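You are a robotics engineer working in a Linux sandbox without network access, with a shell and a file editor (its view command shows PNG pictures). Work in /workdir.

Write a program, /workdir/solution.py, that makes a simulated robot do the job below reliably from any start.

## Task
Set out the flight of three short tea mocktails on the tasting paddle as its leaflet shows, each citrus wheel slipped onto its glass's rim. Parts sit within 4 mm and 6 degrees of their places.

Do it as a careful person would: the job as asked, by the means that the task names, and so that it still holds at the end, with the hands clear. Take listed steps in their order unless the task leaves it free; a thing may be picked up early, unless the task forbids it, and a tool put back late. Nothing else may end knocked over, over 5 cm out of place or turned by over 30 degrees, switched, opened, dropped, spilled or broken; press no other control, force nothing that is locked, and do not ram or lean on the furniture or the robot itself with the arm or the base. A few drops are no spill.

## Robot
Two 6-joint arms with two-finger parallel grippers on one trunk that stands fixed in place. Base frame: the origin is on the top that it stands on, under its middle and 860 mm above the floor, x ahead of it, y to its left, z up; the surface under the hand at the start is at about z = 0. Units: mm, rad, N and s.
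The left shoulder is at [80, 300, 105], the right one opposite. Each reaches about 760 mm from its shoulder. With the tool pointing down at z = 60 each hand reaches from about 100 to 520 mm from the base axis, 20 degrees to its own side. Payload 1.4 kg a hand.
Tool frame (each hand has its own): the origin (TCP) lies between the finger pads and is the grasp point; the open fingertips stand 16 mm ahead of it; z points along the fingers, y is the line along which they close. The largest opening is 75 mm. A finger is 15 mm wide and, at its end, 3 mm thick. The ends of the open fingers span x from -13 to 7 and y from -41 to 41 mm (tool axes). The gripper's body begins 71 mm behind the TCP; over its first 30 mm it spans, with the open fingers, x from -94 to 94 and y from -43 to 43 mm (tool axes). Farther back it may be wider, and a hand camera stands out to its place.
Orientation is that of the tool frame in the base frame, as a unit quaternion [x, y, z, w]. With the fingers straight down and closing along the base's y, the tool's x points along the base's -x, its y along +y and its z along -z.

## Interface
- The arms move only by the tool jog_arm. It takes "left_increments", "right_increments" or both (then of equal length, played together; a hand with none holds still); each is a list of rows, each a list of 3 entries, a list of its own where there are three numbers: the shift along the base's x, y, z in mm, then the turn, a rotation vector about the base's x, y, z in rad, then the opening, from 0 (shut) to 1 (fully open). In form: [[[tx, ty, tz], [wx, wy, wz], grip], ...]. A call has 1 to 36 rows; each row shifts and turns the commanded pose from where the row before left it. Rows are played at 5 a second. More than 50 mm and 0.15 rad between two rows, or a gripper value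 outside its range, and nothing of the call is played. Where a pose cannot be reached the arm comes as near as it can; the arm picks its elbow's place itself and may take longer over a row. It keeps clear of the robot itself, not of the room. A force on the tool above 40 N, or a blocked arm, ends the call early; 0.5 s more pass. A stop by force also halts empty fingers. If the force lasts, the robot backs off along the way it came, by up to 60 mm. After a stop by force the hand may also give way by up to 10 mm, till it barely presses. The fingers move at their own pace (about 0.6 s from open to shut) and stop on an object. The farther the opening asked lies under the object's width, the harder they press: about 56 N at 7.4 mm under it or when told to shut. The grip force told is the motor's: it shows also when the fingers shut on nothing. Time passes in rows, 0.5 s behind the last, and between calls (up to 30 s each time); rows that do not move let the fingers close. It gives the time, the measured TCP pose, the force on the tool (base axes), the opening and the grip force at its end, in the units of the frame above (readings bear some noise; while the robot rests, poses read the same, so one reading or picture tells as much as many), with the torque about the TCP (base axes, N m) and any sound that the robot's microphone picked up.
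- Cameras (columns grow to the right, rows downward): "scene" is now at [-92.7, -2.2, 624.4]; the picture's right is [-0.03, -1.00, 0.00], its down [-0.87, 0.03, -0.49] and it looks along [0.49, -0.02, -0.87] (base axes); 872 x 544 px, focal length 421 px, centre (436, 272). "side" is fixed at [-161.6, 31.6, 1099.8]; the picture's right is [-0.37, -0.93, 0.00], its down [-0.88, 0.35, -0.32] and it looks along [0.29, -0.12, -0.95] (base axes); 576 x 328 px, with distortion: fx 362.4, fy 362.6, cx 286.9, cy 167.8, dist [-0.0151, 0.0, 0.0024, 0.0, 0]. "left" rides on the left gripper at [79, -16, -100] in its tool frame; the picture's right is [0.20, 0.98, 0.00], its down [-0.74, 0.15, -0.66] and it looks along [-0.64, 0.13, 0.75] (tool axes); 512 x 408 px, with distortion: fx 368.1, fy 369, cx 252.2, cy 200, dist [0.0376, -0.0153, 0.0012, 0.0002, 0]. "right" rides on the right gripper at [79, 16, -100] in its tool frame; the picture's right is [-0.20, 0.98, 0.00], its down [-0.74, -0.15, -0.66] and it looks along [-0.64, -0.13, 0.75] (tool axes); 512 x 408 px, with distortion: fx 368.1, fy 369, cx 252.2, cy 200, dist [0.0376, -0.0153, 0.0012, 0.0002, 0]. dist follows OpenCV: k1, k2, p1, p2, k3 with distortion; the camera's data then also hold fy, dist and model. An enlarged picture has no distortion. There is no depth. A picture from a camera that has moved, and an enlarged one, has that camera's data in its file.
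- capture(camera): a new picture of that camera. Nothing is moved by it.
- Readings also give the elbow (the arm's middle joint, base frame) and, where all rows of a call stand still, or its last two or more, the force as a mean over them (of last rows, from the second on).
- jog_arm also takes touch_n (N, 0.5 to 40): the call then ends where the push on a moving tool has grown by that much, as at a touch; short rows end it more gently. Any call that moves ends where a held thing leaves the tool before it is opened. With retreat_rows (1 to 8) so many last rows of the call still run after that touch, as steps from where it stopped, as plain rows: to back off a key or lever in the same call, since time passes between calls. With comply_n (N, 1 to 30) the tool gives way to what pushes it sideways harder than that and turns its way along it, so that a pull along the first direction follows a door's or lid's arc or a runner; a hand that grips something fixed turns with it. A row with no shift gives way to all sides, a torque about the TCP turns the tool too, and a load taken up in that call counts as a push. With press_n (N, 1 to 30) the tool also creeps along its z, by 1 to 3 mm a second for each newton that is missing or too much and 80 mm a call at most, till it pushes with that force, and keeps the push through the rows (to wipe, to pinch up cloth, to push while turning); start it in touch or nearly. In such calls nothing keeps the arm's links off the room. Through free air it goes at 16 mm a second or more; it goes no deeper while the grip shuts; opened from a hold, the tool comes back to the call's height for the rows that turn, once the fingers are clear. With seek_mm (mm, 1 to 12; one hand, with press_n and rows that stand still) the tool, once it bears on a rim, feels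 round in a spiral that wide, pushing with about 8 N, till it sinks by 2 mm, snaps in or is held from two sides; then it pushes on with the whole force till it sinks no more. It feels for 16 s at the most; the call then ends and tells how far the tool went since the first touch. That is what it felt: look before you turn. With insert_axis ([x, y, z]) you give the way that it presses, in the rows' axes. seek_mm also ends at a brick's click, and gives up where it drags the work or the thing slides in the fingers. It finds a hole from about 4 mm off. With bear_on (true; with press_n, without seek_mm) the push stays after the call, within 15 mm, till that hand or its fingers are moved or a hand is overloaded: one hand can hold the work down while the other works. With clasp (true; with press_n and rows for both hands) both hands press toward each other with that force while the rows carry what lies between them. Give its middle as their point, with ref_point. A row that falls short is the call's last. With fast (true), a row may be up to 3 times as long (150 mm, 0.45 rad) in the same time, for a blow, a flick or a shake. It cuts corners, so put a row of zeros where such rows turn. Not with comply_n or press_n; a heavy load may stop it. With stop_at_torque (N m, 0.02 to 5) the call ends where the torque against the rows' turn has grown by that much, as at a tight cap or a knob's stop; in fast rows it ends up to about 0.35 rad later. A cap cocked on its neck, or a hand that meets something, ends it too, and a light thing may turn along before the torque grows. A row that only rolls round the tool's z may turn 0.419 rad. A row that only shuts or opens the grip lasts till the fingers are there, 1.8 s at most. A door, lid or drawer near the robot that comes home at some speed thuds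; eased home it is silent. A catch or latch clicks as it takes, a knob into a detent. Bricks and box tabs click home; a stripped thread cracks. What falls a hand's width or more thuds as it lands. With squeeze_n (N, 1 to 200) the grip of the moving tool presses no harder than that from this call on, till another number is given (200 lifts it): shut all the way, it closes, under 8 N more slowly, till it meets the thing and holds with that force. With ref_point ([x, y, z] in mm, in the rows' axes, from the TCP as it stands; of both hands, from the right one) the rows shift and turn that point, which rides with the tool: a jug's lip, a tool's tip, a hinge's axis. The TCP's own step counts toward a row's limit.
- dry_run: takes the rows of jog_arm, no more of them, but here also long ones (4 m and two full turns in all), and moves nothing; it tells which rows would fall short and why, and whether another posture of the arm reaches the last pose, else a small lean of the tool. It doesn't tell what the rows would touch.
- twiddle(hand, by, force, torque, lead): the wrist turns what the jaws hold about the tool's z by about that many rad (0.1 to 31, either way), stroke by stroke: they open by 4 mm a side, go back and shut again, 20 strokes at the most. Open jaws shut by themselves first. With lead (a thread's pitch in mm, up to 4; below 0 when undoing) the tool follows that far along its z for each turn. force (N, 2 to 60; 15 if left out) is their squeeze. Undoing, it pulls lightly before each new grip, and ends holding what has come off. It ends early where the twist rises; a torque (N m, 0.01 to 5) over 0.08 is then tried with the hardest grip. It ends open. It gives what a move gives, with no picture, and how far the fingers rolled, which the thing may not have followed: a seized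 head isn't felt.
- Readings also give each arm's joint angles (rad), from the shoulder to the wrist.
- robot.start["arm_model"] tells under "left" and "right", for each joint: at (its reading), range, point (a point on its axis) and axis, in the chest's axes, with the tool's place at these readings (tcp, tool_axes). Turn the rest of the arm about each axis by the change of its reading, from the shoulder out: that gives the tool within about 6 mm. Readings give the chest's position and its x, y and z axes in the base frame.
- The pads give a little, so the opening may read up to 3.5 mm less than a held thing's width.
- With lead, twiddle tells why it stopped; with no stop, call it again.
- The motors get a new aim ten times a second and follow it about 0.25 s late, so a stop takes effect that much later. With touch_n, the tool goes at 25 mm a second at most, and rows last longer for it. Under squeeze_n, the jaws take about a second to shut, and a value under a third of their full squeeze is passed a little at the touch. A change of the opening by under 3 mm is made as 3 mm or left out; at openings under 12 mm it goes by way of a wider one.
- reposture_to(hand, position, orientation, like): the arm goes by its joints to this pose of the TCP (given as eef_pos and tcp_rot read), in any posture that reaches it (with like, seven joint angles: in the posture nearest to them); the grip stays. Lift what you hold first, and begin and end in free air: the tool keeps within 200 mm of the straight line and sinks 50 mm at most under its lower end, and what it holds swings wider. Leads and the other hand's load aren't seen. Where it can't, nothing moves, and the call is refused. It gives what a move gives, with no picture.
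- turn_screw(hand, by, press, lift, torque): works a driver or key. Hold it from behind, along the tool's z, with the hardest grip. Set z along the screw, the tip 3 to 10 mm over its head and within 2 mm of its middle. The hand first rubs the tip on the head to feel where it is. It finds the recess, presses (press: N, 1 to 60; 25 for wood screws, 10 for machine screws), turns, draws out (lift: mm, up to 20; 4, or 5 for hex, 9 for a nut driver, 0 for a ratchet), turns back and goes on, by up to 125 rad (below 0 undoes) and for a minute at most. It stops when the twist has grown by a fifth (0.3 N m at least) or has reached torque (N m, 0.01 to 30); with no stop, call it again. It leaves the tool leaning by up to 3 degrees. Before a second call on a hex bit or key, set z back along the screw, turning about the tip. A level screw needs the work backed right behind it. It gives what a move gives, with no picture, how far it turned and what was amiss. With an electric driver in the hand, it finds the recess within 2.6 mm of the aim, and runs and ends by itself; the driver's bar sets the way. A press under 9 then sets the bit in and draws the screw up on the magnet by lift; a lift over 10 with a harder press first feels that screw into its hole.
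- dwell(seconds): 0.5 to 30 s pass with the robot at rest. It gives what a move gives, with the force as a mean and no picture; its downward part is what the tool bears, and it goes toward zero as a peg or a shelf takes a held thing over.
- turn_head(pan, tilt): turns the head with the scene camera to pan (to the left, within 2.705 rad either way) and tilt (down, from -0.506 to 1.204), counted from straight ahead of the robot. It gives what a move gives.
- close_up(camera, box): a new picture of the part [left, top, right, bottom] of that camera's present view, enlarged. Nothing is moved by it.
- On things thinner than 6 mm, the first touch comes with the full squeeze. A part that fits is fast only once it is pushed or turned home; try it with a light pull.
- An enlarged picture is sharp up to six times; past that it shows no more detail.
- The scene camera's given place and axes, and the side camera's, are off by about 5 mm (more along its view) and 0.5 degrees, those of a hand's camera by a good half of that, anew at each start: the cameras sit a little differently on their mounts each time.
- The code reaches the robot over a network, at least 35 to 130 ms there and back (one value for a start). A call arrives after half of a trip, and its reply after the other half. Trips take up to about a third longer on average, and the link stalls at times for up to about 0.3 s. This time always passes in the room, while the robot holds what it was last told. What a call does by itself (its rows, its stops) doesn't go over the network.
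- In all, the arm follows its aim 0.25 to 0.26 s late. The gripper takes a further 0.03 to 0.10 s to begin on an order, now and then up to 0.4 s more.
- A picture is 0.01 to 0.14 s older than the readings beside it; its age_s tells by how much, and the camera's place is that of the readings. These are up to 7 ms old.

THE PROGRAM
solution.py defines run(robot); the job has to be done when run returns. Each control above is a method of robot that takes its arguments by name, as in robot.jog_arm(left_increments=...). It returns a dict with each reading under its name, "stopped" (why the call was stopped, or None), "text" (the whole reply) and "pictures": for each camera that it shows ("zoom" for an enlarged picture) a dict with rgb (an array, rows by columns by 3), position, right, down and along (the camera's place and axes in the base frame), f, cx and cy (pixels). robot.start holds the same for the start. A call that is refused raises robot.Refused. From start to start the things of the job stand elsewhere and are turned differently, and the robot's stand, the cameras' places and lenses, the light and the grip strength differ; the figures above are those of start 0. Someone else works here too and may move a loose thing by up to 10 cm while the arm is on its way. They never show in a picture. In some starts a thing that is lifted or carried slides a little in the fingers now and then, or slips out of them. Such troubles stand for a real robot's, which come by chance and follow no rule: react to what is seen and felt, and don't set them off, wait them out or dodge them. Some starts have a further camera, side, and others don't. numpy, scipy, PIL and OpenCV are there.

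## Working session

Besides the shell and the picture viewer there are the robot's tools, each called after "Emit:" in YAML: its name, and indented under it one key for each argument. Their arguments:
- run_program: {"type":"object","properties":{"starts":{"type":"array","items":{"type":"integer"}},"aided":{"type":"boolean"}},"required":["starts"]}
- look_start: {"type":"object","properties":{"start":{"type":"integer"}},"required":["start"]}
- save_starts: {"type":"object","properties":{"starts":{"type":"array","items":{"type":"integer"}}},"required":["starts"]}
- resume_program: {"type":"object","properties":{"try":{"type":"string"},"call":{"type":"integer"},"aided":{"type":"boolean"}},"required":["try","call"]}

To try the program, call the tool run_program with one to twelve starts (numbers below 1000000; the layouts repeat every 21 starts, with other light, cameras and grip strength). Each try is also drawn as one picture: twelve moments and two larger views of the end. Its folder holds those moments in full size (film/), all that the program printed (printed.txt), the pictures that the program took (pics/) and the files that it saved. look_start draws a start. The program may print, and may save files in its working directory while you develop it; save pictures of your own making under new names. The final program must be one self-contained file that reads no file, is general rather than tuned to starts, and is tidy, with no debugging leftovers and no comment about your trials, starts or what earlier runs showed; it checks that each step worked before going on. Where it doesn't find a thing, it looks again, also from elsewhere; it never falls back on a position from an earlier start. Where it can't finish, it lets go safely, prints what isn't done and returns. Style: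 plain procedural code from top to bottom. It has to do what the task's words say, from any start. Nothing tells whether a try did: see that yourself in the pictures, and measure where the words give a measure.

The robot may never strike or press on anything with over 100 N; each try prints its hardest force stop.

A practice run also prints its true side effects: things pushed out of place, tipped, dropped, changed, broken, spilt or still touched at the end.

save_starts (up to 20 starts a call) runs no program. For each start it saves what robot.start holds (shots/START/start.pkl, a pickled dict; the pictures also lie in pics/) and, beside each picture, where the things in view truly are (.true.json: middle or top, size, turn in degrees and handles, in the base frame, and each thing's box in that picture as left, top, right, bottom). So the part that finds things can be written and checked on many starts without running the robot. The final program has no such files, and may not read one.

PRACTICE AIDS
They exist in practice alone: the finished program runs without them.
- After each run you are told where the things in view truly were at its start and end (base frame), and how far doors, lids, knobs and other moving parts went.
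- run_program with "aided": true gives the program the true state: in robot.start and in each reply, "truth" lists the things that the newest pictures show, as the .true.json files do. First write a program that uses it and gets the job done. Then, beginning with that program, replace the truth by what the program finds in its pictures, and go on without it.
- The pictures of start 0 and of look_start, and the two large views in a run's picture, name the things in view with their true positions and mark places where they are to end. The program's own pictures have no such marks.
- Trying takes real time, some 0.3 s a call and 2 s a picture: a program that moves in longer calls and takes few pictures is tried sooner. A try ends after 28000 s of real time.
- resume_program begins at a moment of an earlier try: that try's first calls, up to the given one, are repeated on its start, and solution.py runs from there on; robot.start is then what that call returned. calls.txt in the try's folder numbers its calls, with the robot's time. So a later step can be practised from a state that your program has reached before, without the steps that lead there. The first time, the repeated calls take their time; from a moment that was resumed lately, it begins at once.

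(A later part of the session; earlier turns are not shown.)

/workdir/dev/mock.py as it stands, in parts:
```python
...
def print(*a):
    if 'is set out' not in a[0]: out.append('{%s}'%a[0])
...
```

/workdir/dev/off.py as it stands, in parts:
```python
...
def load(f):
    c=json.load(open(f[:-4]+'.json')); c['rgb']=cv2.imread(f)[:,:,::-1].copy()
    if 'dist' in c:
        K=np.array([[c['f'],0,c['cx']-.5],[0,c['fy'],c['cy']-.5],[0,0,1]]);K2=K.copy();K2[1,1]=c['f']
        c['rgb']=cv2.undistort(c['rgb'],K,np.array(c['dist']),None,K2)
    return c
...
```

```bash
cd /workdir && sleep 200; cat tmp/v1a.txt tmp/v1b.txt | wc -l; cat > tmp/v2.py <<'E'
import pickle,glob,numpy as np
np.set_printoptions(suppress=True,precision=2,linewidth=220)
R=[]
for f in glob.glob('tmp/v1_*.pkl'):
    for r in pickle.load(open(f,'rb')): r['run']=f[7:-4];R.append(r)
for kind in ('flask','glass','ball','wheel','card'):
  for held in (1,0):
    Q=[r for r in R if r['kind']==kind and (r['parent'] in('left','right'))==held]
    g=np.array([max(np.nansum(a-r['s'][0]) for a in r['s'][1:]) for r in Q])
    sh=np.array([s for r in Q for c,s in zip(r['cams'],r['s'][0]) if c!='s']);ss=np.array([s for r in Q for c,s in zip(r['cams'],r['s'][0]) if c=='s'])
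    e=np.array([np.linalg.norm(r['e'][0][:3]) for r in Q])
    print(kind,'held' if held else 'placed',len(Q),'gain',np.percentile(g,[50,90,99,100]),'hand',np.nanpercentile(sh,[0,2,10,50]),int(np.isnan(sh).sum()),'scene',np.nanpercentile(ss,[0,2,10,50]),int(np.isnan(ss).sum()),'err',np.percentile(e,[50,90,100]))
print()
for r in R:
    g=[np.nansum(a-r['s'][0]) for a in r['s'][1:]];k=1+int(np.argmax(g))
    if max(g)>.1: print(r['run'],r['call'],r['name'],r['parent'],r['s'][0],r['s'][k],r['e'][0][:5].round(1),r['e'][k][:5].round(1),r['e'][k][5:].round(0))
E
python3 tmp/v2.py
```

```text
11
flask held 154 gain [0.02 0.1  0.22 0.25] hand [0.11 0.34 0.42 0.49] 0 scene [0.22 0.27 0.31 0.43] 2 err [  1.81   3.03 103.55]
flask placed 70 gain [0.04 0.1  0.25 0.28] hand [0.34 0.35 0.43 0.5 ] 0 scene [0.23 0.28 0.33 0.41] 0 err [1.23 2.54 5.05]
glass held 140 gain [0.02 0.07 0.14 0.15] hand [0.38 0.41 0.43 0.5 ] 0 scene [0.3  0.34 0.42 0.49] 0 err [1.17 2.77 4.49]
glass placed 320 gain [0.05 0.11 0.2  0.57] hand [0.14 0.31 0.35 0.42] 0 scene [0.34 0.41 0.46 0.56] 0 err [0.77 1.67 4.61]
ball held 97 gain [0.04 0.23 0.53 0.64] hand [0.19 0.39 0.61 0.84] 0 scene [0.11 0.11 0.59 0.75] 20 err [1.44 2.74 5.32]
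ball placed 60 gain [0.12 0.35 0.47 0.5 ] hand [0.36 0.37 0.38 0.47] 0 scene [0.05 0.05 0.08 0.31] 0 err [ 1.68  7.54 11.34]
wheel held 105 gain [0.05 0.12 0.22 0.23] hand [0.22 0.27 0.33 0.43] 0 scene [0.26 0.27 0.39 0.49] 0 err [1.35 2.92 4.46]
wheel placed 64 gain [0.04 0.13 0.23 0.27] hand [0.32 0.33 0.36 0.43] 0 scene [0.3  0.3  0.38 0.45] 0 err [1.04 2.2  3.96]
card held 159 gain [0.05 0.19 0.37 0.57] hand [0.25 0.32 0.39 0.54] 9 scene [0.35 0.43 0.5  0.61] 2 err [1.36 2.67 7.  ]
card placed 76 gain [0.04 0.14 0.48 0.66] hand [0.31 0.33 0.39 0.52] 0 scene [0.16 0.29 0.46 0.65] 0 err [1.76 2.93 5.96]

5 136 yellow flask right [0.47 0.4 ] [0.51 0.47] [1.3 0.4 1.1 1.  0.5] [1.9 0.6 0.3 1.  0.7] [ 2.  0. -3.  0. -0.  0.]
5 144 yellow flask right [0.46 0.35] [0.54 0.47] [0.4 0.3 0.5 1.  0.6] [ 1.7  0.6 -0.6  1.   1.4] [ 2.  0. -3.  0.  0.  0.]
5 463 glass 7 paddle [0.39 0.47] [0.47 0.5 ] [ 0.8 -0.3 -0.   0.   0.1] [ 1.5 -0.7 -0.7  0.   0.7] [ 1.  1. -1.  1. -0.  1.]
5 521 glass 6 paddle [0.4  0.44] [0.4 0.6] [ 1.4 -0.2 -0.   0.   0. ] [ 0.5 -0.4 -0.8  0.   0.3] [ 0. -1. -1. -0.  0.  0.]
5 588 ball 14 left [0.82] [0.94] [-1.4 -0.2  2.   1.  20.7] [-1.4 -0.4  2.4  1.  19.2] [-2. -0.  2. -0. -1. -0.]
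5 601 ball 14 left [0.58 0.69] [0.57 0.9 ] [ 0.2 -0.3 -0.1 41.  21.1] [ 0.3 -0.3  0.  41.  20. ] [-1.  0.  1.  0.  2. -0.]
5 664 orange wheel right [0.42 0.37] [0.45 0.46] [-0.1 -1.1  2.2 12.  11.2] [ 0.3 -0.7  0.6 12.   8.6] [-1. -0.  1. -0.  4.  0.]
5 960 green card left [0.32 0.51] [0.43 0.75] [ 0.9 -0.1 -0.5  3.   2.9] [ 0.9 -0.2 -0.9  3.   2.7] [-1. -0.  1. -1.  1.  0.]
5 982 green card paddle [0.35 0.4 ] [0.39 0.77] [-1.1 -0.4  1.6  4.   6.4] [ 1.  -0.4 -0.5  4.   3.6] [-0.  0. -0.  1. -0. -0.]
5 1015 green card right [0.51 0.71] [0.61 0.75] [-0.1  0.4  0.6  3.   2.8] [-0.1  0.4  0.7  3.   2.8] [ 1.  0. -2.  0. -3. -0.]
5 1025 green card right [0.45 0.66] [0.59 0.75] [-0.1  0.   1.   2.   1.9] [-0.  -0.   0.9  2.   1.9] [ 2. -0. -2. -0. -4. -0.]
5 1046 green card paddle [0.31 0.74] [0.42 0.74] [0.9 0.2 0.2 2.  2.6] [0.8 0.2 0.3 2.  2.3] [-1.  1.  0.  0. -1. -1.]
5 1093 yellow card left [0.55 0.57] [0.6  0.63] [0.3 1.  0.9 3.  2.8] [0.5 1.  0.8 3.  2.5] [-2. -0.  2. -0.  0. -0.]
5 1125 ball 16 glass 7 [0.18] [0.41] [-0.9  2.4  0.7 21.  15.2] [-1.7  0.4  2.3 21.  15.6] [ 3. -1.  2. -2. -0.  0.]
5 1126 ball 15 glass 6 [0.17] [0.44] [ 0.4  2.6  0.2 19.  14.8] [-0.1  0.5  2.5 19.  14.5] [ 3. -1.  3. -3.  1.  1.]
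5 1128 orange wheel glass 5 [0.32] [0.44] [ 2.   0.5  0.9 13.  13.9] [ 2.7  0.3 -0.3 13.  15.8] [-1. -2. -0.  2. -3.  3.]
5 1129 lemon wheel glass 6 [0.4] [0.51] [ 0.5  1.4  0.1 13.  14.5] [ 0.9  1.1 -0.4 13.  16.5] [-1. -2.  0. -1. -3. -1.]
5 1132 green card paddle [0.16] [0.82] [-1.2  2.3  0.2  0.   2.7] [ 0.5  2.1 -1.5  0.   1.8] [-1.  2. -2. -0. -0. -1.]
6 166 yellow flask right [0.51 0.31] [0.47 0.59] [ 2.2 -0.4 -1.3  1.   1.4] [ 0.6 -0.9 -0.9  1.   2. ] [ 0. -0.  2.  0.  1. -0.]
6 330 glass 6 left [0.42] [0.54] [ 3.2 -1.3 -1.2  0.   0.4] [ 1.8 -1.2  0.7  0.   0.8] [-1. -1.  3. -1. -0.  0.]
6 457 glass 5 paddle [0.39 0.51] [0.5  0.56] [ 0.2  0.1 -0.   0.   0.1] [-0.5  0.2 -0.1  0.   0.4] [-0. -2. -0. -0. -0.  0.]
6 496 ball 15 glass 5 [0.47 0.42] [0.56 0.48] [-0.4  0.3 -1.4 27.  22.6] [-0.5  0.3 -1.3 27.  28.2] [-1.  0. -1.  4. -6. -3.]
6 580 ball 14 glass 6 [0.64 0.36] [0.67 0.45] [-0.5  0.2 -1.3 19.  15.2] [-0.4  0.1 -1.4 19.  12.2] [ 0. -0. -1. -4.  4.  1.]
6 611 glass 7 paddle [0.53 0.49] [0.57 0.57] [ 1.  -0.7 -0.   0.   0. ] [ 0.5 -0.6  0.1  0.   0.3] [-0. -1.  0. -0. -0.  0.]
6 611 ball 16 left [0.64 0.69] [0.66 0.79] [ 0.7  0.3 -0.1 60.  15.2] [ 1.   0.3 -0.5 60.  26.2] [ -1.   0.  -0.   0. -11.  -0.]
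6 623 ball 16 left [0.57 0.75] [0.7  0.77] [ 1.7 -0.5  0.3 61.  14.6] [ 1.6 -0.5  0.4 61.   8.2] [-1.  0.  0.  0.  6.  0.]
6 686 orange wheel right [0.42 0.49] [0.55 0.49] [ 0.7  0.3 -0.8 11.  11.2] [ 0.7  0.3 -0.5 11.   9.4] [ 0. -0.  1. -0.  2.  0.]
6 697 orange wheel right [0.41 0.47] [0.53 0.46] [ 1.4 -0.3 -0.1 12.  12.1] [ 1.4 -0.3  0.2 12.  11.6] [ 0. -0.  1.  0.  1. -1.]
6 700 orange wheel right [0.42 0.45] [0.54 0.48] [ 0.6  0.4 -0.2 12.  12.2] [ 0.6  0.2  0.1 12.  12.1] [-0. -0.  2. -0.  0. -0.]
6 972 red card left [0.53] [0.64] [ 0.4 -2.6  1.3  0.   1.3] [ 0.   0.5 -4.3  0.   4.1] [-5. -0. -5. -1.  5.  1.]
6 1043 red card left [0.53] [0.75] [ 2.6  1.4 -0.8  6.   6.4] [ 2.9  2.7 -4.1  6.   7.7] [-0. -0. -1. -0.  1.  0.]
6 1046 red card left [0.26 0.39] [0.53 0.69] [ 0.6  0.3 -7.   2.   0.9] [ 0.8 -0.   0.5  2.   2.9] [ 3.  0.  3.  1. -3.  0.]
6 1056 red card left [0.51 0.46] [0.6  0.56] [0.9 0.  0.8 2.  2.3] [ 0.9  0.7 -0.3  2.   0.3] [ 2. -1.  2. -2. -4. -0.]
6 1117 green card right [0.55 0.5 ] [0.47 0.8 ] [-1.2  1.   0.3  4.   3.2] [-1.7  1.   1.8  4.   3.4] [-0.  0.  6.  1.  0.  0.]
6 1130 green card right [0.39 0.57] [0.69 0.56] [-1.3  0.8  1.3  2.   2.9] [-0.7  0.6 -1.4  2.   1.3] [ 1. -0.  3. -1. -1. -1.]
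6 1133 green card right [0.47 0.51] [0.49 0.77] [-1.   0.2 -1.2  2.   1.4] [-1.2  0.2  0.5  2.   2.1] [ 1.  0.  5.  1. -0. -0.]
6 1137 green card right [0.4  0.51] [0.5  0.73] [-0.2  0.6 -1.6  2.   1.6] [-0.5  0.8  0.6  2.   1.9] [ 1.  0.  5.  0.  0. -0.]
6 1162 green card paddle [0.58 0.63] [ nan 0.77] [-0.7  0.6 -0.4  7.   5.6] [-0.6  1.2 -2.4  7.   2.7] [-1. -1. -2.  0.  1.  1.]
6 1193 green card right [0.67 0.73] [0.73 0.77] [-1.1  0.5  0.2  3.   2.9] [-1.1  0.5  0.2  3.   3. ] [-0.  0.  1.  1.  1. -0.]
6 1272 yellow card right [0.42 0.51] [0.65 0.62] [0.6 1.  0.4 3.  3.3] [0.6 1.  0.4 3.  3. ] [-1. -0.  1. -0. -0. -1.]
6 1312 ball 15 glass 5 [0.05] [0.5] [-2.3 11.  -1.4 19.  28.5] [-3.8  1.2 -0.1 19.  30. ] [ 8. -5. -3.  7. -7. -4.]
6 1313 ball 14 glass 6 [0.17] [0.43] [ 1.3  1.6 -1.3 17.  15.2] [ 1.1  0.5 -0.5 17.  15.1] [ 1. -1. -1.  0. -0.  0.]
6 1314 ball 16 glass 7 [0.07] [0.57] [ 4.8  8.8 -1.1 41.  15. ] [ 5.1 -0.2 -2.1 41.  12. ] [ 2. -8. -3. -5.  4.  0.]
6 1315 orange wheel glass 7 [0.39] [0.54] [ 3.9  0.5  0.1 13.  12. ] [ 3.5  0.6 -0.6 13.  10.4] [-0.  1. -1. -1.  3. -3.]
6 1317 lime wheel glass 5 [0.45] [0.58] [-2.4  0.6 -0.2 14.  13.6] [-2.8  0.4 -0.5 14.  16.3] [-1.  1. -1.  1. -3.  1.]
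7 159 green flask right [0.56 0.45] [0.46 0.69] [ 0.5 -0.6 -0.1  1.   1.2] [-0.3 -0.5  0.8  1.   2.5] [ 1. -0.  4. -0. -2.  0.]
7 198 red flask right [0.4] [0.51] [-3.6  0.3  0.   1.   0.3] [-4.3  0.5  1.9  1.   0.9] [-2. -0.  3. -1.  0. -0.]
7 347 red flask left [0.43 0.4 ] [0.44 0.56] [ 1.7 -0.3  0.8  1.   1.6] [ 0.9 -0.   1.3  1.   0.5] [-3.  0.  1. -0. -1.  0.]
7 399 red flask paddle [0.43 0.5 ] [0.4  0.66] [ 2.4 -0.4 -0.2  0.   1.5] [ 0.7 -0.1  0.8  0.   1.6] [ 0. -0.  1.  0. -2. -2.]
7 672 ball 14 glass 6 [0.46 0.31] [0.53 0.4 ] [ 0.3 -0.5 -1.5 21.  14.7] [ 0.3 -0.5 -1.7 21.  11.9] [ 0. -1. -2. -4.  4.  1.]
7 702 glass 7 paddle [0.48 0.52] [0.56 0.56] [ 1.3  0.1 -0.   0.   0. ] [ 2.   0.2 -0.8  0.   0.7] [-0.  1. -1.  1. -0.  0.]
7 711 glass 7 paddle [0.51 0.51] [0.55 0.58] [ 1.3  0.  -0.   0.   0.1] [ 1.3 -0.1 -0.7  0.   0.2] [ 0. -0. -1.  0. -0. -0.]
7 711 ball 16 left [0.59 0.62] [0.62 0.89] [ 1.9 -0.2 -0.2 27.  21.8] [ 1.7 -0.  -0.  27.  19.8] [-2.  0.  2.  0.  3.  0.]
7 862 orange wheel right [0.28 0.26] [0.38 0.36] [ 1.1 -0.9  2.8 13.  12.8] [ 0.9 -0.8  2.4 13.  12.9] [ 0.  0.  3. -2.  2. -0.]
7 925 glass 5 paddle [0.4  0.59] [0.48 0.64] [ 0.6  0.  -0.1  0.   0.2] [0.6 0.  0.4 0.  0.8] [-0. -0.  0.  1.  0. -0.]
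7 935 glass 5 paddle [0.39 0.59] [0.42 0.67] [ 0.6  0.  -0.1  0.   0.2] [0.8 0.1 0.2 0.  0.9] [-0.  0.  0.  1.  0.  0.]
7 938 glass 5 paddle [0.39 0.58] [0.42 0.67] [ 0.6  0.  -0.1  0.   0.2] [0.7 0.1 0.4 0.  0.8] [-0. -0.  0.  1.  0. -0.]
7 963 glass 5 paddle [0.39 0.59] [0.42 0.69] [ 0.6  0.  -0.1  0.   0.2] [0.9 0.  0.1 0.  0.8] [0. 0. 0. 1. 0. 0.]
7 1085 green card left [0.51 0.72] [0.66 0.79] [-0.9 -0.1  0.6  3.   3. ] [-0.6 -0.1 -0.1  3.   2.9] [-1.  0. -0.  0.  0. -0.]
7 1117 green card paddle [0.48 0.7 ] [0.48 0.8 ] [ 1.3  0.5 -1.6  3.   2.9] [ 1.7  0.5 -2.5  3.   2.8] [ 0.  1. -2. -0. -0. -0.]
7 1150 red card left [0.47 0.63] [0.55 0.67] [ 0.6 -0.2  1.   3.   2.8] [ 0.5 -0.2  1.2  3.   3. ] [ 2.  0.  2.  0.  0. -0.]
7 1183 red card paddle [0.41 0.66] [0.55 0.67] [ 0.  -0.1  0.7  0.   1. ] [ 0.1 -0.1  0.7  0.   1.2] [ 1.  1.  1. -1.  1.  0.]
7 1258 yellow card paddle [0.35 0.65] [0.49 0.7 ] [ 1.4  0.9 -2.2  4.   5.6] [ 0.2  0.2 -1.3  4.   2.6] [ 1.  0. -1. -0. -0. -0.]
7 1267 ball 14 glass 6 [0.08] [0.4] [ 0.8  6.3 -1.6 12.  11.8] [-0.  -0.3 -0.4 12.  10.9] [ 6. -4. -2. -5.  5.  1.]
7 1268 ball 16 glass 7 [0.09] [0.44] [ 0.4  7.3 -0.8 27.  21.7] [ 1.3 -0.2 -3.3 27.  21.1] [ 4. -6. -5. -1.  1.  1.]
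7 1271 lemon wheel glass 5 [0.4] [0.52] [ 0.2  0.6  0.1 14.  16.3] [-0.4  0.2  0.8 14.  16.8] [-1.  1.  1.  2. -4.  3.]
8 285 glass 6 left [0.53 0.45] [0.58 0.54] [-0.5  0.7  1.1  3.   1.5] [-0.1  0.4  0.6  3.   2.3] [-1. -0.  1. -0.  0.  0.]
8 289 glass 6 left [0.53 0.45] [0.62 0.47] [-0.7  1.   0.9  3.   1.2] [-0.8  1.1  1.   3.   1.8] [-1. -0.  1. -0. -0.  0.]
8 486 glass 6 paddle [0.41 0.45] [0.48 0.53] [-0.1 -0.2 -0.   0.   0. ] [-0.2  0.1 -0.7  0.   0.3] [-1. -1. -1. -0.  0. -0.]
8 516 ball 14 glass 6 [0.38 0.44] [0.38 0.69] [-0.3 -0.6 -1.3 21.  14.9] [ 0.  -0.4 -1.8 21.  19.7] [ 1.  0. -2. -6. -4.  1.]
8 548 ball 16 left [0.83 0.64] [0.86 0.81] [ 0.4  0.5 -0.3 30.  22.2] [ 0.5  0.5 -0.5 30.  32.5] [ -0.   0.   1.  -0. -11.  -0.]
8 558 ball 16 left [0.51 0.84] [0.72 0.89] [ 1.   0.6 -0.1 30.  31.9] [ 1.2  0.6 -0.4 30.  30.6] [-0.  0.  0.  0. -9. -0.]
8 591 ball 16 glass 5 [0.64 0.43] [0.66 0.54] [-0.3  0.5 -0.3 30.  23.6] [-0.1  0.3 -0.6 30.  28.3] [ 0. -0. -1.  2. -6. -3.]
8 775 glass 5 paddle [0.14 0.34] [0.4  0.66] [ 2.7 -1.1 -2.   7.   0.1] [-0.  -0.3 -0.3  7.   6.3] [ 1.  1.  2.  6. -2.  1.]
8 810 glass 5 paddle [0.3  0.53] [0.41 0.63] [-0.   0.6 -0.5  6.   6.1] [-0.   0.4 -0.4  6.   6.2] [ 0.  1.  2.  6. -2. -1.]
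8 810 lemon wheel glass 5 [0.32 0.34] [0.31 0.53] [ 1.   0.1 -0.1 12.  12. ] [ 0.   0.3  0.  12.  14.9] [-0. -0.  1.  0. -2.  1.]
8 840 lime wheel right [0.37] [0.6] [-3.8 -1.3 -1.9  0.   2. ] [-4.7 -0.3  1.7  0.   1. ] [ 1. -0.  3. -0. -1.  1.]
8 858 lime wheel right [0.32 0.46] [0.42 0.47] [ 0.3 -0.5  0.8 12.  11.2] [ 0.3 -0.5  0.8 12.  12.3] [ 1. -1.  3. -1.  0. -0.]
8 910 red card right [0.66] [0.78] [ 1.  -1.3 -1.9  0.   1.3] [ 1.2 -1.2 -3.7  0.   3.6] [ 2.  0. -3. -0. -4. -1.]
8 914 red card right [0.48 0.52] [0.28 0.84] [ 0.7  0.3 -0.6  4.   2.7] [0.5 0.2 0.8 4.  3.9] [1. 0. 2. 1. 0. 0.]
8 929 red card right [0.43 0.48] [ nan 0.88] [ 0.9  0.7 -1.1  4.   2.8] [ 1.3  0.7 -0.2  4.   4.5] [1. 1. 1. 1. 0. 0.]
8 940 red card right [0.34 0.57] [ nan 0.77] [ 0.4  0.9 -0.3  5.   4.7] [ 0.8  0.8 -1.   5.   4.6] [ 1.  1.  1.  1.  0. -0.]
8 993 yellow card right [0.4  0.54] [0.53 0.7 ] [-0.2  0.1  0.8  3.   3. ] [ 0.1  0.  -0.5  3.   1.8] [ 1.  0. -1. -1.  0. -0.]
8 1058 green card right [0.45 0.48] [0.55 0.53] [-0.3  0.9  0.5  2.   2.2] [-0.4  0.4 -0.6  2.   0.7] [ 0. -1.  1. -2. -1. -1.]
8 1067 green card right [0.41 0.61] [0.5  0.63] [-0.   0.8  1.1  2.   1.8] [0.  0.8 1.  2.  1.7] [-0.  0.  2.  0. -1. -0.]
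8 1097 ball 14 glass 6 [0.47] [0.65] [ 0.1  0.5 -1.6 22.  13.1] [ 0.2  0.3 -1.7 22.  12.4] [ 1.  0. -2. 11. 10. -3.]
8 1098 ball 16 glass 5 [0.06] [0.43] [ 9.4 -2.6  0.7 50.  28.8] [ 1.6  0.9 -4.4 50.  29.2] [-9. -4. -1.  1. -2. -1.]
8 1099 ball 15 glass 7 [0.09] [0.4] [ 0.9 10.1 -1.5 33.  15. ] [ 1.6  0.5 -2.  33.  14.1] [ 8. -4. -4.  1.  1.  1.]
8 1100 orange wheel glass 7 [0.4] [0.54] [ 0.5  1.1  0.3 13.  12.6] [ 0.8  0.8  0.5 13.  10.2] [-1. -1.  0. -1.  3. -0.]
8 1101 lemon wheel glass 5 [0.3] [0.57] [-0.   1.1  1.1 13.  14.8] [-0.5  0.5  1.1 13.  15.6] [-1. -0.  1.  0. -3.  0.]
8 1104 yellow card paddle [0.45] [0.77] [ 1.3  0.2 -1.4  4.   3.4] [ 1.5  0.2 -2.7  4.   3.6] [ 0.  2. -3.  1. -0. -0.]
10 77 red flask right [0.5  0.36] [0.54 0.43] [1.4 0.1 0.7 1.  1.1] [1.9 0.5 0.3 1.  1.8] [-0. -0. -0. -0.  1. -0.]
10 253 glass 6 right [0.47] [0.62] [1.3 1.  1.2 0.  0.9] [ 0.6 -0.7  3.2  0.   1.2] [-3.  2.  3.  1.  0. -0.]
10 444 glass 6 paddle [0.48 0.4 ] [0.55 0.48] [ 0.9  0.1 -0.   0.   0. ] [ 0.7 -0.  -1.   0.   0.3] [ 0. -1. -1. -0. -0.  0.]
10 444 ball 14 right [0.76 0.61] [0.69 0.92] [ 0.4 -0.4  0.7 21.  14.4] [ 0.2 -0.3  0.7 21.  10.6] [-1.  0.  3.  0.  4. -0.]
10 457 glass 6 paddle [0.42 0.45] [0.51 0.45] [ 0.7  0.3 -0.   0.   0.1] [ 1.3  0.7 -0.3  0.   0.8] [-1.  1. -0.  1.  0. -0.]
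10 457 ball 14 right [0.76 0.81] [0.8  0.87] [-0.8  0.1  1.4 21.  11.4] [-0.9  0.1  1.4 21.   8.5] [-2.  0.  4.  0.  6.  0.]
10 517 ball 16 left [0.83 0.62] [0.89 0.75] [-0.4  0.   0.7  5.  15.2] [-0.6  0.3  0.8  5.  30.7] [ -2.  -0.   2.   0. -15.  -0.]
10 527 ball 16 left [0.68 0.67] [0.83 0.85] [ 0.3 -0.1  0.6  5.  29.1] [ 0.5 -0.3  0.3  5.  39. ] [ -2.   0.   1.   0. -24.  -0.]
10 556 ball 16 glass 7 [0.68 0.39] [0.67 0.52] [-0.2  0.4 -0.6  5.  14.6] [-0.1  0.3 -0.7  5.  19.9] [-0.  0. -1.  4. -5. -2.]
10 589 glass 5 paddle [0.42 0.57] [0.49 0.61] [ 0.7 -0.5 -0.   0.   0.1] [ 0.5 -0.4 -0.6  0.   0.2] [-1. -1. -1. -0.  0.  0.]
10 589 ball 15 left [0.84 0.71] [0.88 0.81] [ 0.2 -0.  -0.1 13.  15.7] [ 0.1  0.1 -0.1 13.  27.2] [ -1.   0.   1.   0. -13.  -0.]
10 600 ball 15 left [0.69 0.11] [0.72 0.72] [ 1.2 -1.6  1.9 13.  15.2] [-1.  -0.7  3.1 13.   7.6] [-3. -1.  3. -1.  7.  0.]
10 803 glass 7 paddle [0.34 0.56] [0.41 0.6 ] [-0.4  0.1 -0.   0.   0. ] [ 0.7 -0.1 -0.7  0.   0.4] [ 0.  2. -1.  0.  0.  0.]
10 803 lemon wheel glass 7 [0.4 0.3] [0.38 0.51] [-0.   0.1  0.9 13.  13.3] [ 1.1  0.3 -0.1 13.  16. ] [-1. -2. -0.  1. -3.  2.]
10 924 red card left [0.43 0.65] [0.52 0.74] [0.5 0.1 0.6 2.  2.4] [0.7 0.1 0.  2.  2.2] [-1.  0. -1.  0.  1.  0.]
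10 994 green card right [0.51 0.62] [0.59 0.69] [-1.2  0.3  1.2  2.   2.2] [-0.9  0.1  0.5  2.   2.1] [-0.  0.  0.  0. -0.  0.]
10 1046 yellow card right [0.56] [0.78] [ 0.4 -0.7 -1.5  1.   0.8] [-0.1  0.2 -0.7  1.   0.9] [-2. -1.  1. -0.  1.  1.]
10 1060 yellow card right [0.55 0.53] [0.57 0.65] [ 0.1  0.5 -0.5  2.   1.3] [ 0.3  0.5 -1.1  2.   1.1] [-1. -0.  1. -1.  0.  0.]
10 1092 ball 14 glass 6 [0.44] [0.58] [-0.5 -0.8 -1.4 19.  15. ] [-0.5 -0.3 -1.3 19.  13.5] [ 2.  0. -2.  3.  2. -1.]
10 1094 ball 15 glass 5 [0.12] [0.38] [ 0.5  3.4 -0.  13.  15. ] [ 0.5  0.   0.2 13.  16.1] [ 4. -1. -1.  1. -1. -1.]
10 1095 orange wheel glass 5 [0.38] [0.5] [ 2.   0.   0.6 13.  11.5] [ 2.1  0.  -0.2 13.  13.6] [-1.  0. -0.  1. -1.  2.]
10 1098 red card paddle [0.74] [0.86] [ 1.5  1.  -0.3  0.   1.5] [ 1.9  1.  -1.9  0.   0.9] [ 0.  0. -2. -3.  0.  0.]
0 82 red flask left [0.43 0.5 ] [0.43 0.66] [-0.8  0.7  0.8  1.   0.7] [-0.8  0.7  0.8  1.   0.8] [-1.  1.  3.  1.  0.  0.]
0 92 red flask left [0.51 0.63] [0.51 0.76] [-0.8  0.7  0.   1.   1. ] [-0.7  0.8  0.1  1.   0.9] [-1.  1.  3.  1.  0.  0.]
0 454 glass 7 paddle [0.48 0.51] [0.49 0.61] [ 0.  -0.3 -0.   0.   0.1] [ 0.4 -0.2 -0.4  0.   0.5] [-0.  0. -0.  1. -0.  1.]
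0 454 ball 14 right [0.82 0.66] [0.86 0.88] [-0.1 -0.8  0.1  5.  15.7] [-0.3 -0.9  0.2  5.  21.4] [-1.  0.  2.  0. -7.  0.]
0 465 glass 7 paddle [0.44 0.53] [0.55 0.58] [-0.1 -0.2 -0.   0.   0. ] [-0.8  0.   0.3  0.   0.3] [-0. -1.  0. -0. -0. -0.]
0 465 ball 14 right [0.83 0.59] [0.77 0.76] [ 0.1  0.1  0.4  5.  23.1] [ 0.1 -0.   0.6  5.  18.9] [-2.  0.  2.  0. -4.  0.]
0 524 glass 6 paddle [0.36 0.57] [0.53 0.53] [-0.4 -0.3 -0.   0.   0.1] [-0.8 -0.1 -0.6  0.   0.4] [-0. -1. -1. -0. -0. -0.]
0 536 glass 6 paddle [0.39 0.55] [0.54 0.53] [-0.5 -0.3 -0.   0.   0.1] [-0.6 -0.1 -0.7  0.   0.5] [-0. -1. -1. -0. -0. -0.]
0 536 ball 15 left [0.54 0.75] [0.76 0.78] [-0.7 -0.1  0.6 19.  13.5] [-0.6 -0.2  0.5 19.  22.1] [-1. -0.  0.  0. -8. -0.]
0 564 ball 15 glass 6 [0.47 0.38] [0.52 0.42] [-1.4 -0.1 -0.6 19.  14.8] [-1.3 -0.1 -0.7 19.  16.9] [-0.  0. -1.  1. -2. -1.]
0 594 glass 5 paddle [0.46 0.43] [0.55 0.46] [-0.7 -0.3 -0.   0.   0. ] [-0.1 -0.4 -0.2  0.   0.9] [ 0.  1. -0.  1. -0. -1.]
0 606 glass 5 paddle [0.44 0.42] [0.45 0.57] [-0.7 -0.3 -0.   0.   0. ] [-1.3 -0.1 -0.1  0.   0.2] [-0. -1. -0. -0. -0. -0.]
0 667 orange wheel right [0.32] [0.46] [ 1.5  0.4 -0.3  1.   1.5] [ 2.  2. -2.  1.  3.] [ 3. -0. -2. -1. -3. -2.]
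0 670 orange wheel right [0.34 0.42] [0.46 0.41] [-1.4 -0.6  1.2 12.  11.9] [-1.3 -0.5  1.  12.  11. ] [ 1.  0.  0. -1.  0. -2.]
0 888 red card left [0.49 0.53] [0.48 0.65] [-1.2 -0.6 -0.4  3.   2.3] [-1.3 -0.6  0.   3.   2.8] [ 1. -0. -0.  1.  1.  0.]
0 911 red card left [0.28 0.56] [0.34 0.61] [-2.  -0.1  0.4  3.   3. ] [-2.1 -0.1  0.6  3.   3. ] [-0.  0. -1.  1.  1.  0.]
0 972 green card right [0.41 0.57] [0.47 0.7 ] [ 0.5 -0.7  1.   2.   2.3] [ 1.1 -0.8 -0.9  2.   1. ] [ 0.  0. -1. -1. -0. -1.]
0 1039 yellow card right [0.54 0.61] [0.63 0.71] [-0.5 -1.1 -0.6  3.   2.9] [-0.6 -0.8 -0.5  3.   2.5] [-1. -0.  2. -0.  2.  1.]
0 1065 yellow card paddle [0.49 0.68] [0.54 0.73] [ 0.7 -0.8 -2.5  6.   5.6] [ 1.1 -0.8 -3.1  6.   5.9] [-1.  2. -3.  3. -0. -0.]
0 1075 ball 15 glass 6 [0.18] [0.55] [-1.7  0.8 -0.6 16.  14.8] [-1.3 -0.1 -1.3 16.  19.3] [ 1.  0. -2.  4. -4. -1.]
0 1076 ball 16 glass 5 [0.06] [0.44] [ 0.6  9.4 -1.4 34.  14.9] [ 0.   0.5 -3.8 34.  17.1] [ 4. -8. -5.  4. -2.  1.]
2 136 yellow flask right [0.33 0.47] [0.49 0.48] [-0.6 -0.8  0.6  2.   0.4] [ 2.2  0.2 -2.2  2.   2.1] [ 4. -0. -6.  0.  0. -0.]
2 200 green flask right [0.45 0.26] [0.48 0.34] [-0.6  0.7  2.5  1.   1. ] [-0.4  0.7  1.6  1.   0.8] [-2.  0. -3.  0. -0.  0.]
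2 396 glass 5 left [0.56 0.33] [0.44 0.59] [ 0.4  1.  -0.2  1.   0.5] [ 1.6  0.  -1.4  1.   0.7] [ 1.  0.  1.  0. -0.  0.]
2 565 glass 6 paddle [0.39 0.59] [0.43 0.65] [ 0.   0.1 -0.1  0.   0. ] [ 0.7  0.1 -1.4  0.   0.3] [-1.  0. -1.  0.  0. -0.]
2 595 glass 5 paddle [0.43 0.46] [0.53 0.54] [ 1.1  0.4 -0.   0.   0. ] [ 0.3  0.3 -0.3  0.   0.5] [ 0. -2. -0. -0. -0. -0.]
2 683 orange wheel right [0.36 0.49] [0.43 0.52] [ 0.8 -0.3  0.3 11.  14. ] [ 0.8 -0.3  0.4 11.   8.5] [ 1.  0.  0. -1.  3. -0.]
2 687 orange wheel right [0.35 0.5 ] [0.41 0.56] [ 0.8 -0.  -0.1 12.  14.4] [ 0.6 -0.2  0.1 12.  15.9] [ 1.  0. -0. -1. -4.  0.]
2 823 glass 7 paddle [0.28 0.49] [0.47 0.56] [ 1.2  1.  -0.   0.   0.1] [ 0.6  1.1 -0.4  0.   0.4] [-1. -1. -0. -0.  0.  0.]
2 909 red card left [0.5  0.47] [0.7  0.44] [ 1.1 -0.1 -0.3  1.   1.1] [ 1.4  0.4 -2.8  1.   2.3] [ 1. -1. -1. -3.  0. -0.]
2 921 red card left [0.49 0.65] [0.61 0.64] [ 1.5  0.9 -1.8  1.   1.6] [ 1.4  1.1 -1.4  1.   1.5] [ 1. -1. -1. -2.  1.  0.]
2 980 yellow card right [0.48 0.58] [0.55 0.67] [1.1 0.6 0.1 4.  3.1] [ 1.5  0.6 -1.9  4.   1.8] [ 0. -0. -1. -1. -0. -0.]
2 1047 green card right [0.45 0.44] [0.59 0.44] [-0.   1.3  0.1  2.   2.3] [-0.   1.3 -1.4  2.   0.3] [ 1. -1. -2. -1. -0. -1.]
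2 1073 red flask paddle [0.4] [0.52] [ 2.6 -0.5 -0.5  0.   0.1] [ 3.2 -0.4 -1.8  0.   0.1] [ 0. -0. -1. -0.  0. -1.]
2 1079 ball 14 glass 7 [0.3] [0.42] [-1.4  2.  -1.5 20.  14.9] [ 0.3  1.1 -2.9 20.  14.5] [ 0.  1. -2. -1.  0.  0.]
2 1080 ball 15 glass 6 [0.14] [0.48] [ 1.5  1.5 -1.9 18.  15.2] [ 1.7  0.4 -2.  18.  17.3] [ 1.  0. -2.  5. -2. -2.]
2 1081 ball 16 glass 5 [0.05] [0.4] [ 2.3 10.6 -1.5 31.  15. ] [ 3.6  0.8 -2.5 31.  16. ] [ 9. -3. -4. -1. -1. -0.]
2 1083 lemon wheel glass 6 [0.44] [0.54] [ 0.9  0.8  0.5 13.  14.6] [ 1.3  0.5 -0.2 13.  16.3] [-1. -2. -0. -1. -3. -3.]
2 1087 green card paddle [0.56] [0.68] [-0.6  1.5  0.8  0.   1.1] [ 0.   1.9 -1.1  0.   1.8] [-1. -1. -1. -4.  1.  0.]
1 118 red flask paddle [0.47 0.33] [0.42 0.54] [ 0.9  0.1 -0.6  0.   0.4] [ 0.4 -0.3  0.6  0.   1.3] [-0.  0.  1. -1. -1. -2.]
1 148 red flask right [0.27] [0.47] [ 7.8  1.6 -7.1  2.   4.4] [ 2.2  0.7 -0.3  2.   1.5] [-4. -1.  9. -1. -1.  0.]
3 72 red flask right [0.57 0.3 ] [0.47 0.51] [ 0.7 -0.1  0.9  1.   0.8] [ 0.  -0.4  1.1  1.   0.9] [-0. -0.  2. -0. -0.  0.]
3 461 ball 15 right [0.83] [0.94] [-0.9 -0.9  0.3  0.   5.8] [-1.1 -1.1  0.8  0.   6. ] [-2.  0.  2.  0.  1.  0.]
3 464 glass 5 paddle [0.49 0.41] [0.54 0.46] [ 0.8 -0.1 -0.   0.   0. ] [ 0.6  0.1 -0.3  0.   0.6] [-1. -0. -0.  0.  0. -1.]
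3 464 ball 15 right [0.65 0.47] [0.52 0.89] [ 0.2 -0.2 -0.5 27.  21.6] [ 0.5 -0.1 -1.3 27.  32. ] [-2. -0.  1. -0. -9. -0.]
3 475 glass 5 paddle [0.43 0.43] [0.57 0.46] [ 0.7 -0.  -0.   0.   0.1] [ 0.4 -0.2 -0.8  0.   0.2] [-0. -1. -1. -0.  0.  1.]
3 475 ball 15 right [0.24 0.8 ] [0.5  0.92] [ 0.1 -0.1 -0.1 28.  33.4] [ 0.2 -0.2 -0.3 28.  41.5] [ -3.  -0.   2.  -0. -19.   0.]
3 503 ball 15 glass 5 [0.42 0.45] [0.44 0.68] [ 0.7 -0.2 -2.  28.  21.3] [ 1.  -0.1 -2.5 28.  18.8] [-0. -0. -2.  6.  4. -2.]
3 543 glass 7 paddle [0.56 0.47] [0.62 0.51] [-0.3 -0.2 -0.   0.   0.1] [-0.1 -0.4  0.2  0.   0.8] [ 1. -0.  0.  0. -1.  1.]
3 574 ball 14 glass 7 [0.65 0.34] [0.66 0.49] [ 0.3 -0.3 -1.4 20.  15.1] [ 0.3 -0.4 -1.6 20.  10.2] [-1. -0. -1. -4.  6.  2.]
3 604 glass 6 paddle [0.49 0.5 ] [0.58 0.59] [-0.3  0.  -0.   0.   0.1] [ 0.2  0.1 -0.2  0.   1.1] [-1.  1. -0.  1. -0. -1.]
3 676 orange wheel right [0.44] [0.55] [-0.2  0.8  1.4  1.   0.5] [-0.7 -1.9 -2.5  1.   2.7] [ 3. -1. -4. -1. -2. -2.]
3 815 lime wheel right [0.28] [0.51] [-1.3 -0.5 -0.6  0.   1.7] [-2.2  1.   2.9  0.   1.2] [-0. -0.  3. -0.  1.  0.]
3 996 green card paddle [0.37 0.58] [0.37 0.71] [ 0.1  0.4 -0.   7.   6.1] [-0.   0.8  0.6  7.   6.5] [-1.  0.  1.  4.  0.  0.]
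3 1110 yellow card right [0.61 0.35] [0.65 0.48] [ 1.6 -0.1 -1.7  3.   3.4] [ 1.8 -0.4 -2.7  3.   3.4] [ 0.  0. -0.  0.  0. -0.]
3 1127 yellow card right [0.6] [0.7] [ 2.1 -0.6 -3.1  4.   3.6] [ 2.1  1.5 -1.7  4.   5.5] [-4.  0.  2.  0.  5.  0.]
3 1149 yellow card right [0.56 0.52] [0.62 0.6 ] [ 0.6 -0.1 -1.9  2.   2.5] [ 0.4 -0.  -1.4  2.   2.7] [-2.  0.  2.  0.  3. -0.]
3 1152 yellow card right [0.55 0.5 ] [0.64 0.52] [ 0.8 -0.1 -2.2  2.   2.3] [ 0.9  0.1 -2.6  2.   2.3] [-2.  0.  1.  0.  3. -0.]
3 1162 yellow card right [0.37 0.53] [0.52 0.55] [ 1.6 -0.5 -2.4  3.   2.9] [ 1.8 -0.6 -3.   3.   2.8] [-1.  0.  0. -0.  3. -1.]
3 1173 yellow card paddle [0.48 0.24] [0.38 0.59] [ 2.2 -0.7 -1.6  3.   3.1] [ 0.9 -0.3 -1.4  3.   3.7] [-0.  1. -1.  1. -0. -1.]
3 1182 ball 15 glass 5 [0.27] [0.48] [ 0.7  1.  -2.2 29.  18.4] [ 0.9 -0.2 -2.1 29.  18.7] [-1. -1. -2.  7.  5. -2.]
3 1185 orange wheel glass 6 [0.38] [0.51] [ 0.5 -0.3 -0.  13.  15.5] [ 0.9 -0.4 -0.8 13.  16.2] [-1. -1. -2.  0. -3. -2.]
4 225 green flask right [0.56 0.28] [0.46 0.62] [ 1.5 -0.2  0.4  0.   0.7] [ 0.8 -0.   0.8  0.   0.8] [ 1. -0.  1. -0. -0.  1.]
4 471 glass 5 left [0.42 0.31] [0.34 0.54] [ 0.3  0.2 -2.1  1.   1.5] [ 0.9  0.2 -2.7  1.   0.2] [ 5.  1.  2.  0. -2. -0.]
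4 532 ball 14 left [0.4] [0.93] [ 0.8 -0.8 -0.4  1.   5.4] [-0.8  1.3  3.1  1.   6.5] [-3. -0.  4. -0.  1. -0.]
4 535 glass 6 paddle [0.43 0.43] [0.4  0.62] [ 1.8 -0.4 -0.   0.   0. ] [ 0.4 -0.2  0.3  0.   0.2] [-0. -2.  0.  0. -0. -1.]
4 603 glass 7 paddle [0.4  0.46] [0.42 0.57] [ 0.7  0.3 -0.   0.   0. ] [ 0.6  0.4 -1.4  0.   0.2] [-0. -0. -1.  0. -0.  0.]
4 603 ball 16 left [0.73 0.11] [0.16 0.86] [ 0.8  0.5  0.9 20.  14. ] [ 1.3  0.1 -1.6 20.  14.2] [-0. -0. -1. -0.  0. -0.]
4 614 glass 7 paddle [0.35 0.46] [0.39 0.59] [ 0.7  0.3 -0.   0.   0. ] [ 0.6  0.4 -1.6  0.   0.3] [-0. -0. -2.  0. -0.  0.]
4 614 ball 16 left [0.19 0.78] [0.7 0.5] [ 0.8  0.4 -1.5 20.  13.1] [ 0.3  0.4 -0.1 20.  31.3] [ -0.  -0.   1.   0. -16.   0.]
4 617 ball 16 left [0.57 0.27] [0.26 0.8 ] [ 0.8  1.1  0.4 20.  29.5] [ 1.1  0.9 -1.2 20.  31.3] [ -0.  -0.  -0.   0. -16.   0.]
4 675 glass 5 paddle [0.49 0.41] [0.55 0.56] [-0.2  0.5 -0.   0.   0.1] [ 0.3  0.3 -2.3  0.   0.1] [ 1.  0. -2.  0. -0.  0.]
4 812 lemon wheel right [0.27] [0.44] [ 3.  -0.3 -1.   1.   0.9] [ 3.5  0.4 -2.2  1.   2. ] [ 2. -1. -0. -2.  0. -4.]
4 815 glass 7 paddle [0.36 0.57] [0.45 0.58] [ 0.1  0.3 -1.   0.   0.4] [-0.4  0.1  0.2  0.   0.6] [ 0. -1.  0.  1. -0.  1.]
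4 1002 green card paddle [0.48 0.46] [0.54 0.69] [ 1.7 -0.2  0.   4.   3.4] [ 3.1 -0.3 -3.9  4.   3.1] [-0.  1. -4.  0.  0.  0.]
4 1045 red card left [0.49 0.49] [0.67 0.42] [-1.4 -1.8 -0.7  2.   2.8] [-1.3 -1.8 -2.8  2.   0.3] [ 0. -0. -3. -2. -1.  0.]
4 1110 yellow card right [0.53 0.62] [0.55 0.71] [-0.9 -2.2 -0.2  2.   2.3] [-1.  -2.3 -0.2  2.   2.5] [ 3.  0.  1.  0. -1. -0.]
4 1119 yellow card right [0.53 0.51] [0.55 0.67] [-0.4 -1.6 -0.8  3.   2.7] [-0.3 -2.1 -1.1  3.   2.6] [ 3.  0. -0.  0. -1. -0.]
4 1151 red flask paddle [0.23] [0.51] [-2.9  2.2 -0.5  0.   0. ] [-3.7  1.5 -1.7  0.   0.4] [ 1. -0. -1.  0. -0. -0.]
4 1152 yellow flask paddle [0.34] [0.5] [-0.   1.8 -0.5  0.   0.1] [ 0.5  1.7 -1.9  0.   0.5] [ 1.  0. -1.  0. -0. -0.]
4 1153 green flask paddle [0.27] [0.52] [ 3.5  2.3 -0.5  0.   0.1] [ 3.4  2.3 -1.9  0.   0.4] [ 0. -1. -1. -0. -0.  0.]
4 1158 ball 16 glass 7 [0.36] [0.47] [-0.8 -0.5 -1.1 20.  16. ] [-0.3 -0.6 -1.4 20.  15.6] [ 0. -0. -1.  0. -0.  0.]
4 1159 ball 15 glass 5 [0.19] [0.47] [-3.2  0.7 -3.3 20.  15.2] [-2.3 -0.1 -4.4 20.  14.1] [ 1. -1. -3. -0.  1.  0.]
4 1164 red card paddle [0.59] [0.69] [-3.  -3.2 -1.6  0.   0.8] [-2.8 -2.6 -2.9  0.   2.9] [ 1. -0. -3. -4. -2. -1.]
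4 1165 yellow card paddle [0.54] [0.69] [-0.5 -2.  -0.5  0.   1.3] [-0.1 -1.8 -2.3  0.   1.4] [ 1.  0. -2. -4. -1. -0.]
9 153 yellow flask right [0.47 0.34] [0.39 0.53] [ 1.3 -0.7 -0.5  0.   0.6] [-0.5 -1.1  1.2  0.   1.9] [ 2.  0.  5. -0. -2.  0.]
9 450 glass 6 paddle [0.42 0.45] [0.52 0.47] [-0.7 -0.5 -0.   0.   0.1] [-1.  -0.8 -0.9  0.   0.3] [ 1. -1. -1. -0.  0.  0.]
9 450 ball 15 right [0.85 0.68] [0.81 0.89] [-0.2 -1.4  1.1 20.  15.1] [-0.2 -1.3  1.  20.  19.2] [-1.  0.  2. -0. -4. -0.]
9 465 ball 15 right [0.75 0.82] [0.81 0.92] [-1.1 -1.1  0.5 21.  18.3] [-1.2 -1.1  0.5 21.  19.6] [-1.  0.  2. -0. -4. -0.]
9 493 ball 15 glass 6 [0.44 0.41] [0.43 0.54] [-1.1 -0.1 -1.3 21.  15.3] [-0.9  0.  -1.6 21.  15.7] [-0.  0. -2.  5.  0. -0.]
9 534 ball 14 left [0.85 0.76] [0.91 0.86] [-0.1 -0.5  1.4 20.  14.4] [-0.2 -0.4  1.5 20.  13.7] [-2.  0.  1. -0.  1.  0.]
9 593 glass 7 paddle [0.42 0.55] [0.48 0.61] [ 0.5  0.  -0.   0.   0.1] [-0.1  0.1 -0.3  0.   0.4] [-0. -2. -0. -0.  0. -0.]
9 687 orange wheel right [0.41 0.5 ] [0.52 0.53] [ 1.4 -0.9 -0.3 16.  18.3] [ 1.3 -0.8 -0.7 16.  15. ] [ 3. -0. -1. -2.  0. -1.]
9 691 glass 7 paddle [0.42 0.59] [0.46 0.66] [ 0.5  0.1 -0.   0.   0.2] [0.5 0.  0.7 0.  0.8] [-0. -0.  1.  1.  0. -0.]
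9 816 lime wheel right [0.35] [0.5] [-2.4 -0.3 -1.6  1.   2.7] [-3.  -0.   0.9  1.   1.4] [ 3. -0.  3. -0. -2.  0.]
9 890 green card right [0.61] [0.75] [1.4 0.5 1.4 0.  1. ] [1.3 0.2 0.9 0.  3.1] [-0.  0. -1. -0.  2. -1.]
9 907 green card right [0.51 0.7 ] [0.64 0.71] [-1.4 -0.   1.8  3.   2.2] [-1.3 -0.1  1.5  3.   2.2] [ 2.  0.  1.  0. -0. -0.]
9 919 green card right [0.41 0.67] [0.57 0.67] [-1.1  0.2  0.9  3.   2.5] [-1.1  0.2  1.8  3.   3.7] [ 2.  0.  1.  2. -1. -0.]
9 960 red card left [0.63] [0.78] [ 1.  -2.3  0.7  0.   2.8] [ 1.  -2.7  1.7  0.   0.7] [ 2.  0.  3.  0.  0. -0.]
9 1073 yellow card paddle [0.53 0.67] [0.56 0.75] [ 1.2 -1.1 -2.4  4.   3.3] [ 1.6 -1.2 -3.3  4.   3.1] [-0.  1. -3.  0. -0. -0.]
9 1082 ball 15 glass 6 [0.12] [0.48] [ 0.   1.9 -1.3 27.  15.3] [-0.5  0.1 -1.2 27.  13.1] [-2. -1. -1.  5.  3. -1.]
9 1083 ball 14 glass 5 [0.08] [0.4] [-0.6  2.3 -0.5 16.  14.7] [-2.   0.4  3.4 16.  12.8] [ 1. -2.  3. -3.  2.  0.]
9 1084 ball 16 glass 7 [0.24] [0.42] [-0.4  1.3 -0.5 19.  15.3] [-1.  -0.5  1.3 19.  13.7] [ 2. -1.  1. -4.  2.  1.]
9 1087 lime wheel glass 6 [0.41] [0.54] [-0.5 -0.3  1.  14.  12.4] [-0.5 -0.5  0.4 14.  10.5] [-1. -1.  0. -2.  3. -2.]
```

```bash
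cd /workdir && cat > tmp/b1.py <<'E'
import sys,glob,pickle,re,numpy as np
np.set_printoptions(suppress=True,precision=0,linewidth=200)
for d in sorted(glob.glob('/workdir/runs/%s*'%sys.argv[1]),key=lambda d:int(d.split('start')[1])):
    L=pickle.load(open(d+'/log.pkl','rb'));txt=open(d+'/log.txt').read()
    rel=[(int(a),b) for a,b in re.findall(r'\[(\d+)\]\s+release (\w+ \w+)',txt)];first=min([a for a,b in rel if 'wheel' in b]+[1e9])-60
    base={};seen=set()
    for i,(n,k,r) in enumerate(L):
        if i<first or n!='jog_arm': continue
        T=r['truth'];G=[t for t in T if t['name'].endswith('glass')]
        for b in [t for t in T if t['name'].endswith('ball') and 30<t['centre'][2]<45]:
            g=min(G,key=lambda g:np.linalg.norm(np.subtract(g['centre'],b['centre'])));key=tuple(np.round(np.array(g['centre'][:2])/40));off=np.subtract(b['centre'],g['centre'])[:2]
            key=min(base,key=lambda q:np.linalg.norm(np.subtract(q,g['centre'][:2]))) if base and min(np.linalg.norm(np.subtract(q,g['centre'][:2])) for q in base)<20 else tuple(g['centre'][:2])
            base.setdefault(key,off)
            if np.linalg.norm(off-base[key])>2.5 and key not in seen:
                seen.add(key);w=min([t for t in T if 'wheel' in t['name']],key=lambda w:np.linalg.norm(np.subtract(w['centre'],g['centre'])));a,nm=min(rel,key=lambda x:abs(x[0]-i))
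                print(d[-7:],i,'release',a,nm,'ball',base[key],off,'wheel z',w['centre'][2],'r',np.linalg.norm(np.subtract(w['centre'],g['centre'])[:2]).round(),'tilt',w['tilt'],'gtilt',[min([t for t in L[j][2]['truth'] if t['name'].endswith('glass')],key=lambda t:np.linalg.norm(np.subtract(t['centre'],g['centre'])))['tilt'] for j in range(i-6,i+3)])
    print(d[-7:],'initial',[float(np.linalg.norm(v).round()) for v in base.values()])
E
python3 tmp/b1.py 022
```

```text
_start0 693 release 700 orange wheel ball [ 1. -1.] [ 0. -4.] wheel z 109.0 r 31.0 tilt 13 gtilt [0, 0, 0, 0, 0, 0, 1, 0, 0]
_start0 initial [1.0, 1.0, 1.0]
_start1 initial []
_start2 695 release 701 orange wheel ball [1. 0.] [ 1. -5.] wheel z 110.0 r 31.0 tilt 12 gtilt [0, 0, 0, 0, 0, 0, 1, 0, 1]
_start2 initial [1.0, 1.0, 1.0]
_start3 initial [1.0, 1.0, 0.0]
_start4 initial [1.0, 1.0, 0.0]
_start5 initial [2.0, 0.0, 2.0]
_start6 708 release 712 orange wheel ball [0. 0.] [-1. -9.] wheel z 108.0 r 30.0 tilt 12 gtilt [0, 0, 0, 0, 0, 1, 1, 1, 1]
_start6 887 release 854 lime wheel ball [0. 0.] [ 1. 10.] wheel z 105.0 r 27.0 tilt 18 gtilt [0, 0, 0, 0, 0, 1, 1, 1, 2]
_start6 initial [1.0, 0.0, 0.0]
_start7 880 release 880 orange wheel ball [ 1. -1.] [  0. -10.] wheel z 100.0 r 29.0 tilt 14 gtilt [0, 0, 0, 0, 0, 1, 0, 0, 0]
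_start7 1019 release 1022 lime wheel ball [-1. -1.] [-1. -4.] wheel z 112.0 r 32.0 tilt 14 gtilt [0, 0, 0, 0, 0, 1, 1, 0, 0]
_start7 initial [0.0, 1.0, 1.0]
_start8 723 release 730 orange wheel ball [0. 0.] [  0. -10.] wheel z 112.0 r 30.0 tilt 10 gtilt [0, 0, 0, 0, 0, 1, 0, 0, 0]
_start8 initial [0.0, 8.0, 1.0]
_start9 initial [1.0, 0.0, 1.0]
start10 initial [2.0, 3.0, 0.0]
start11 initial []
```

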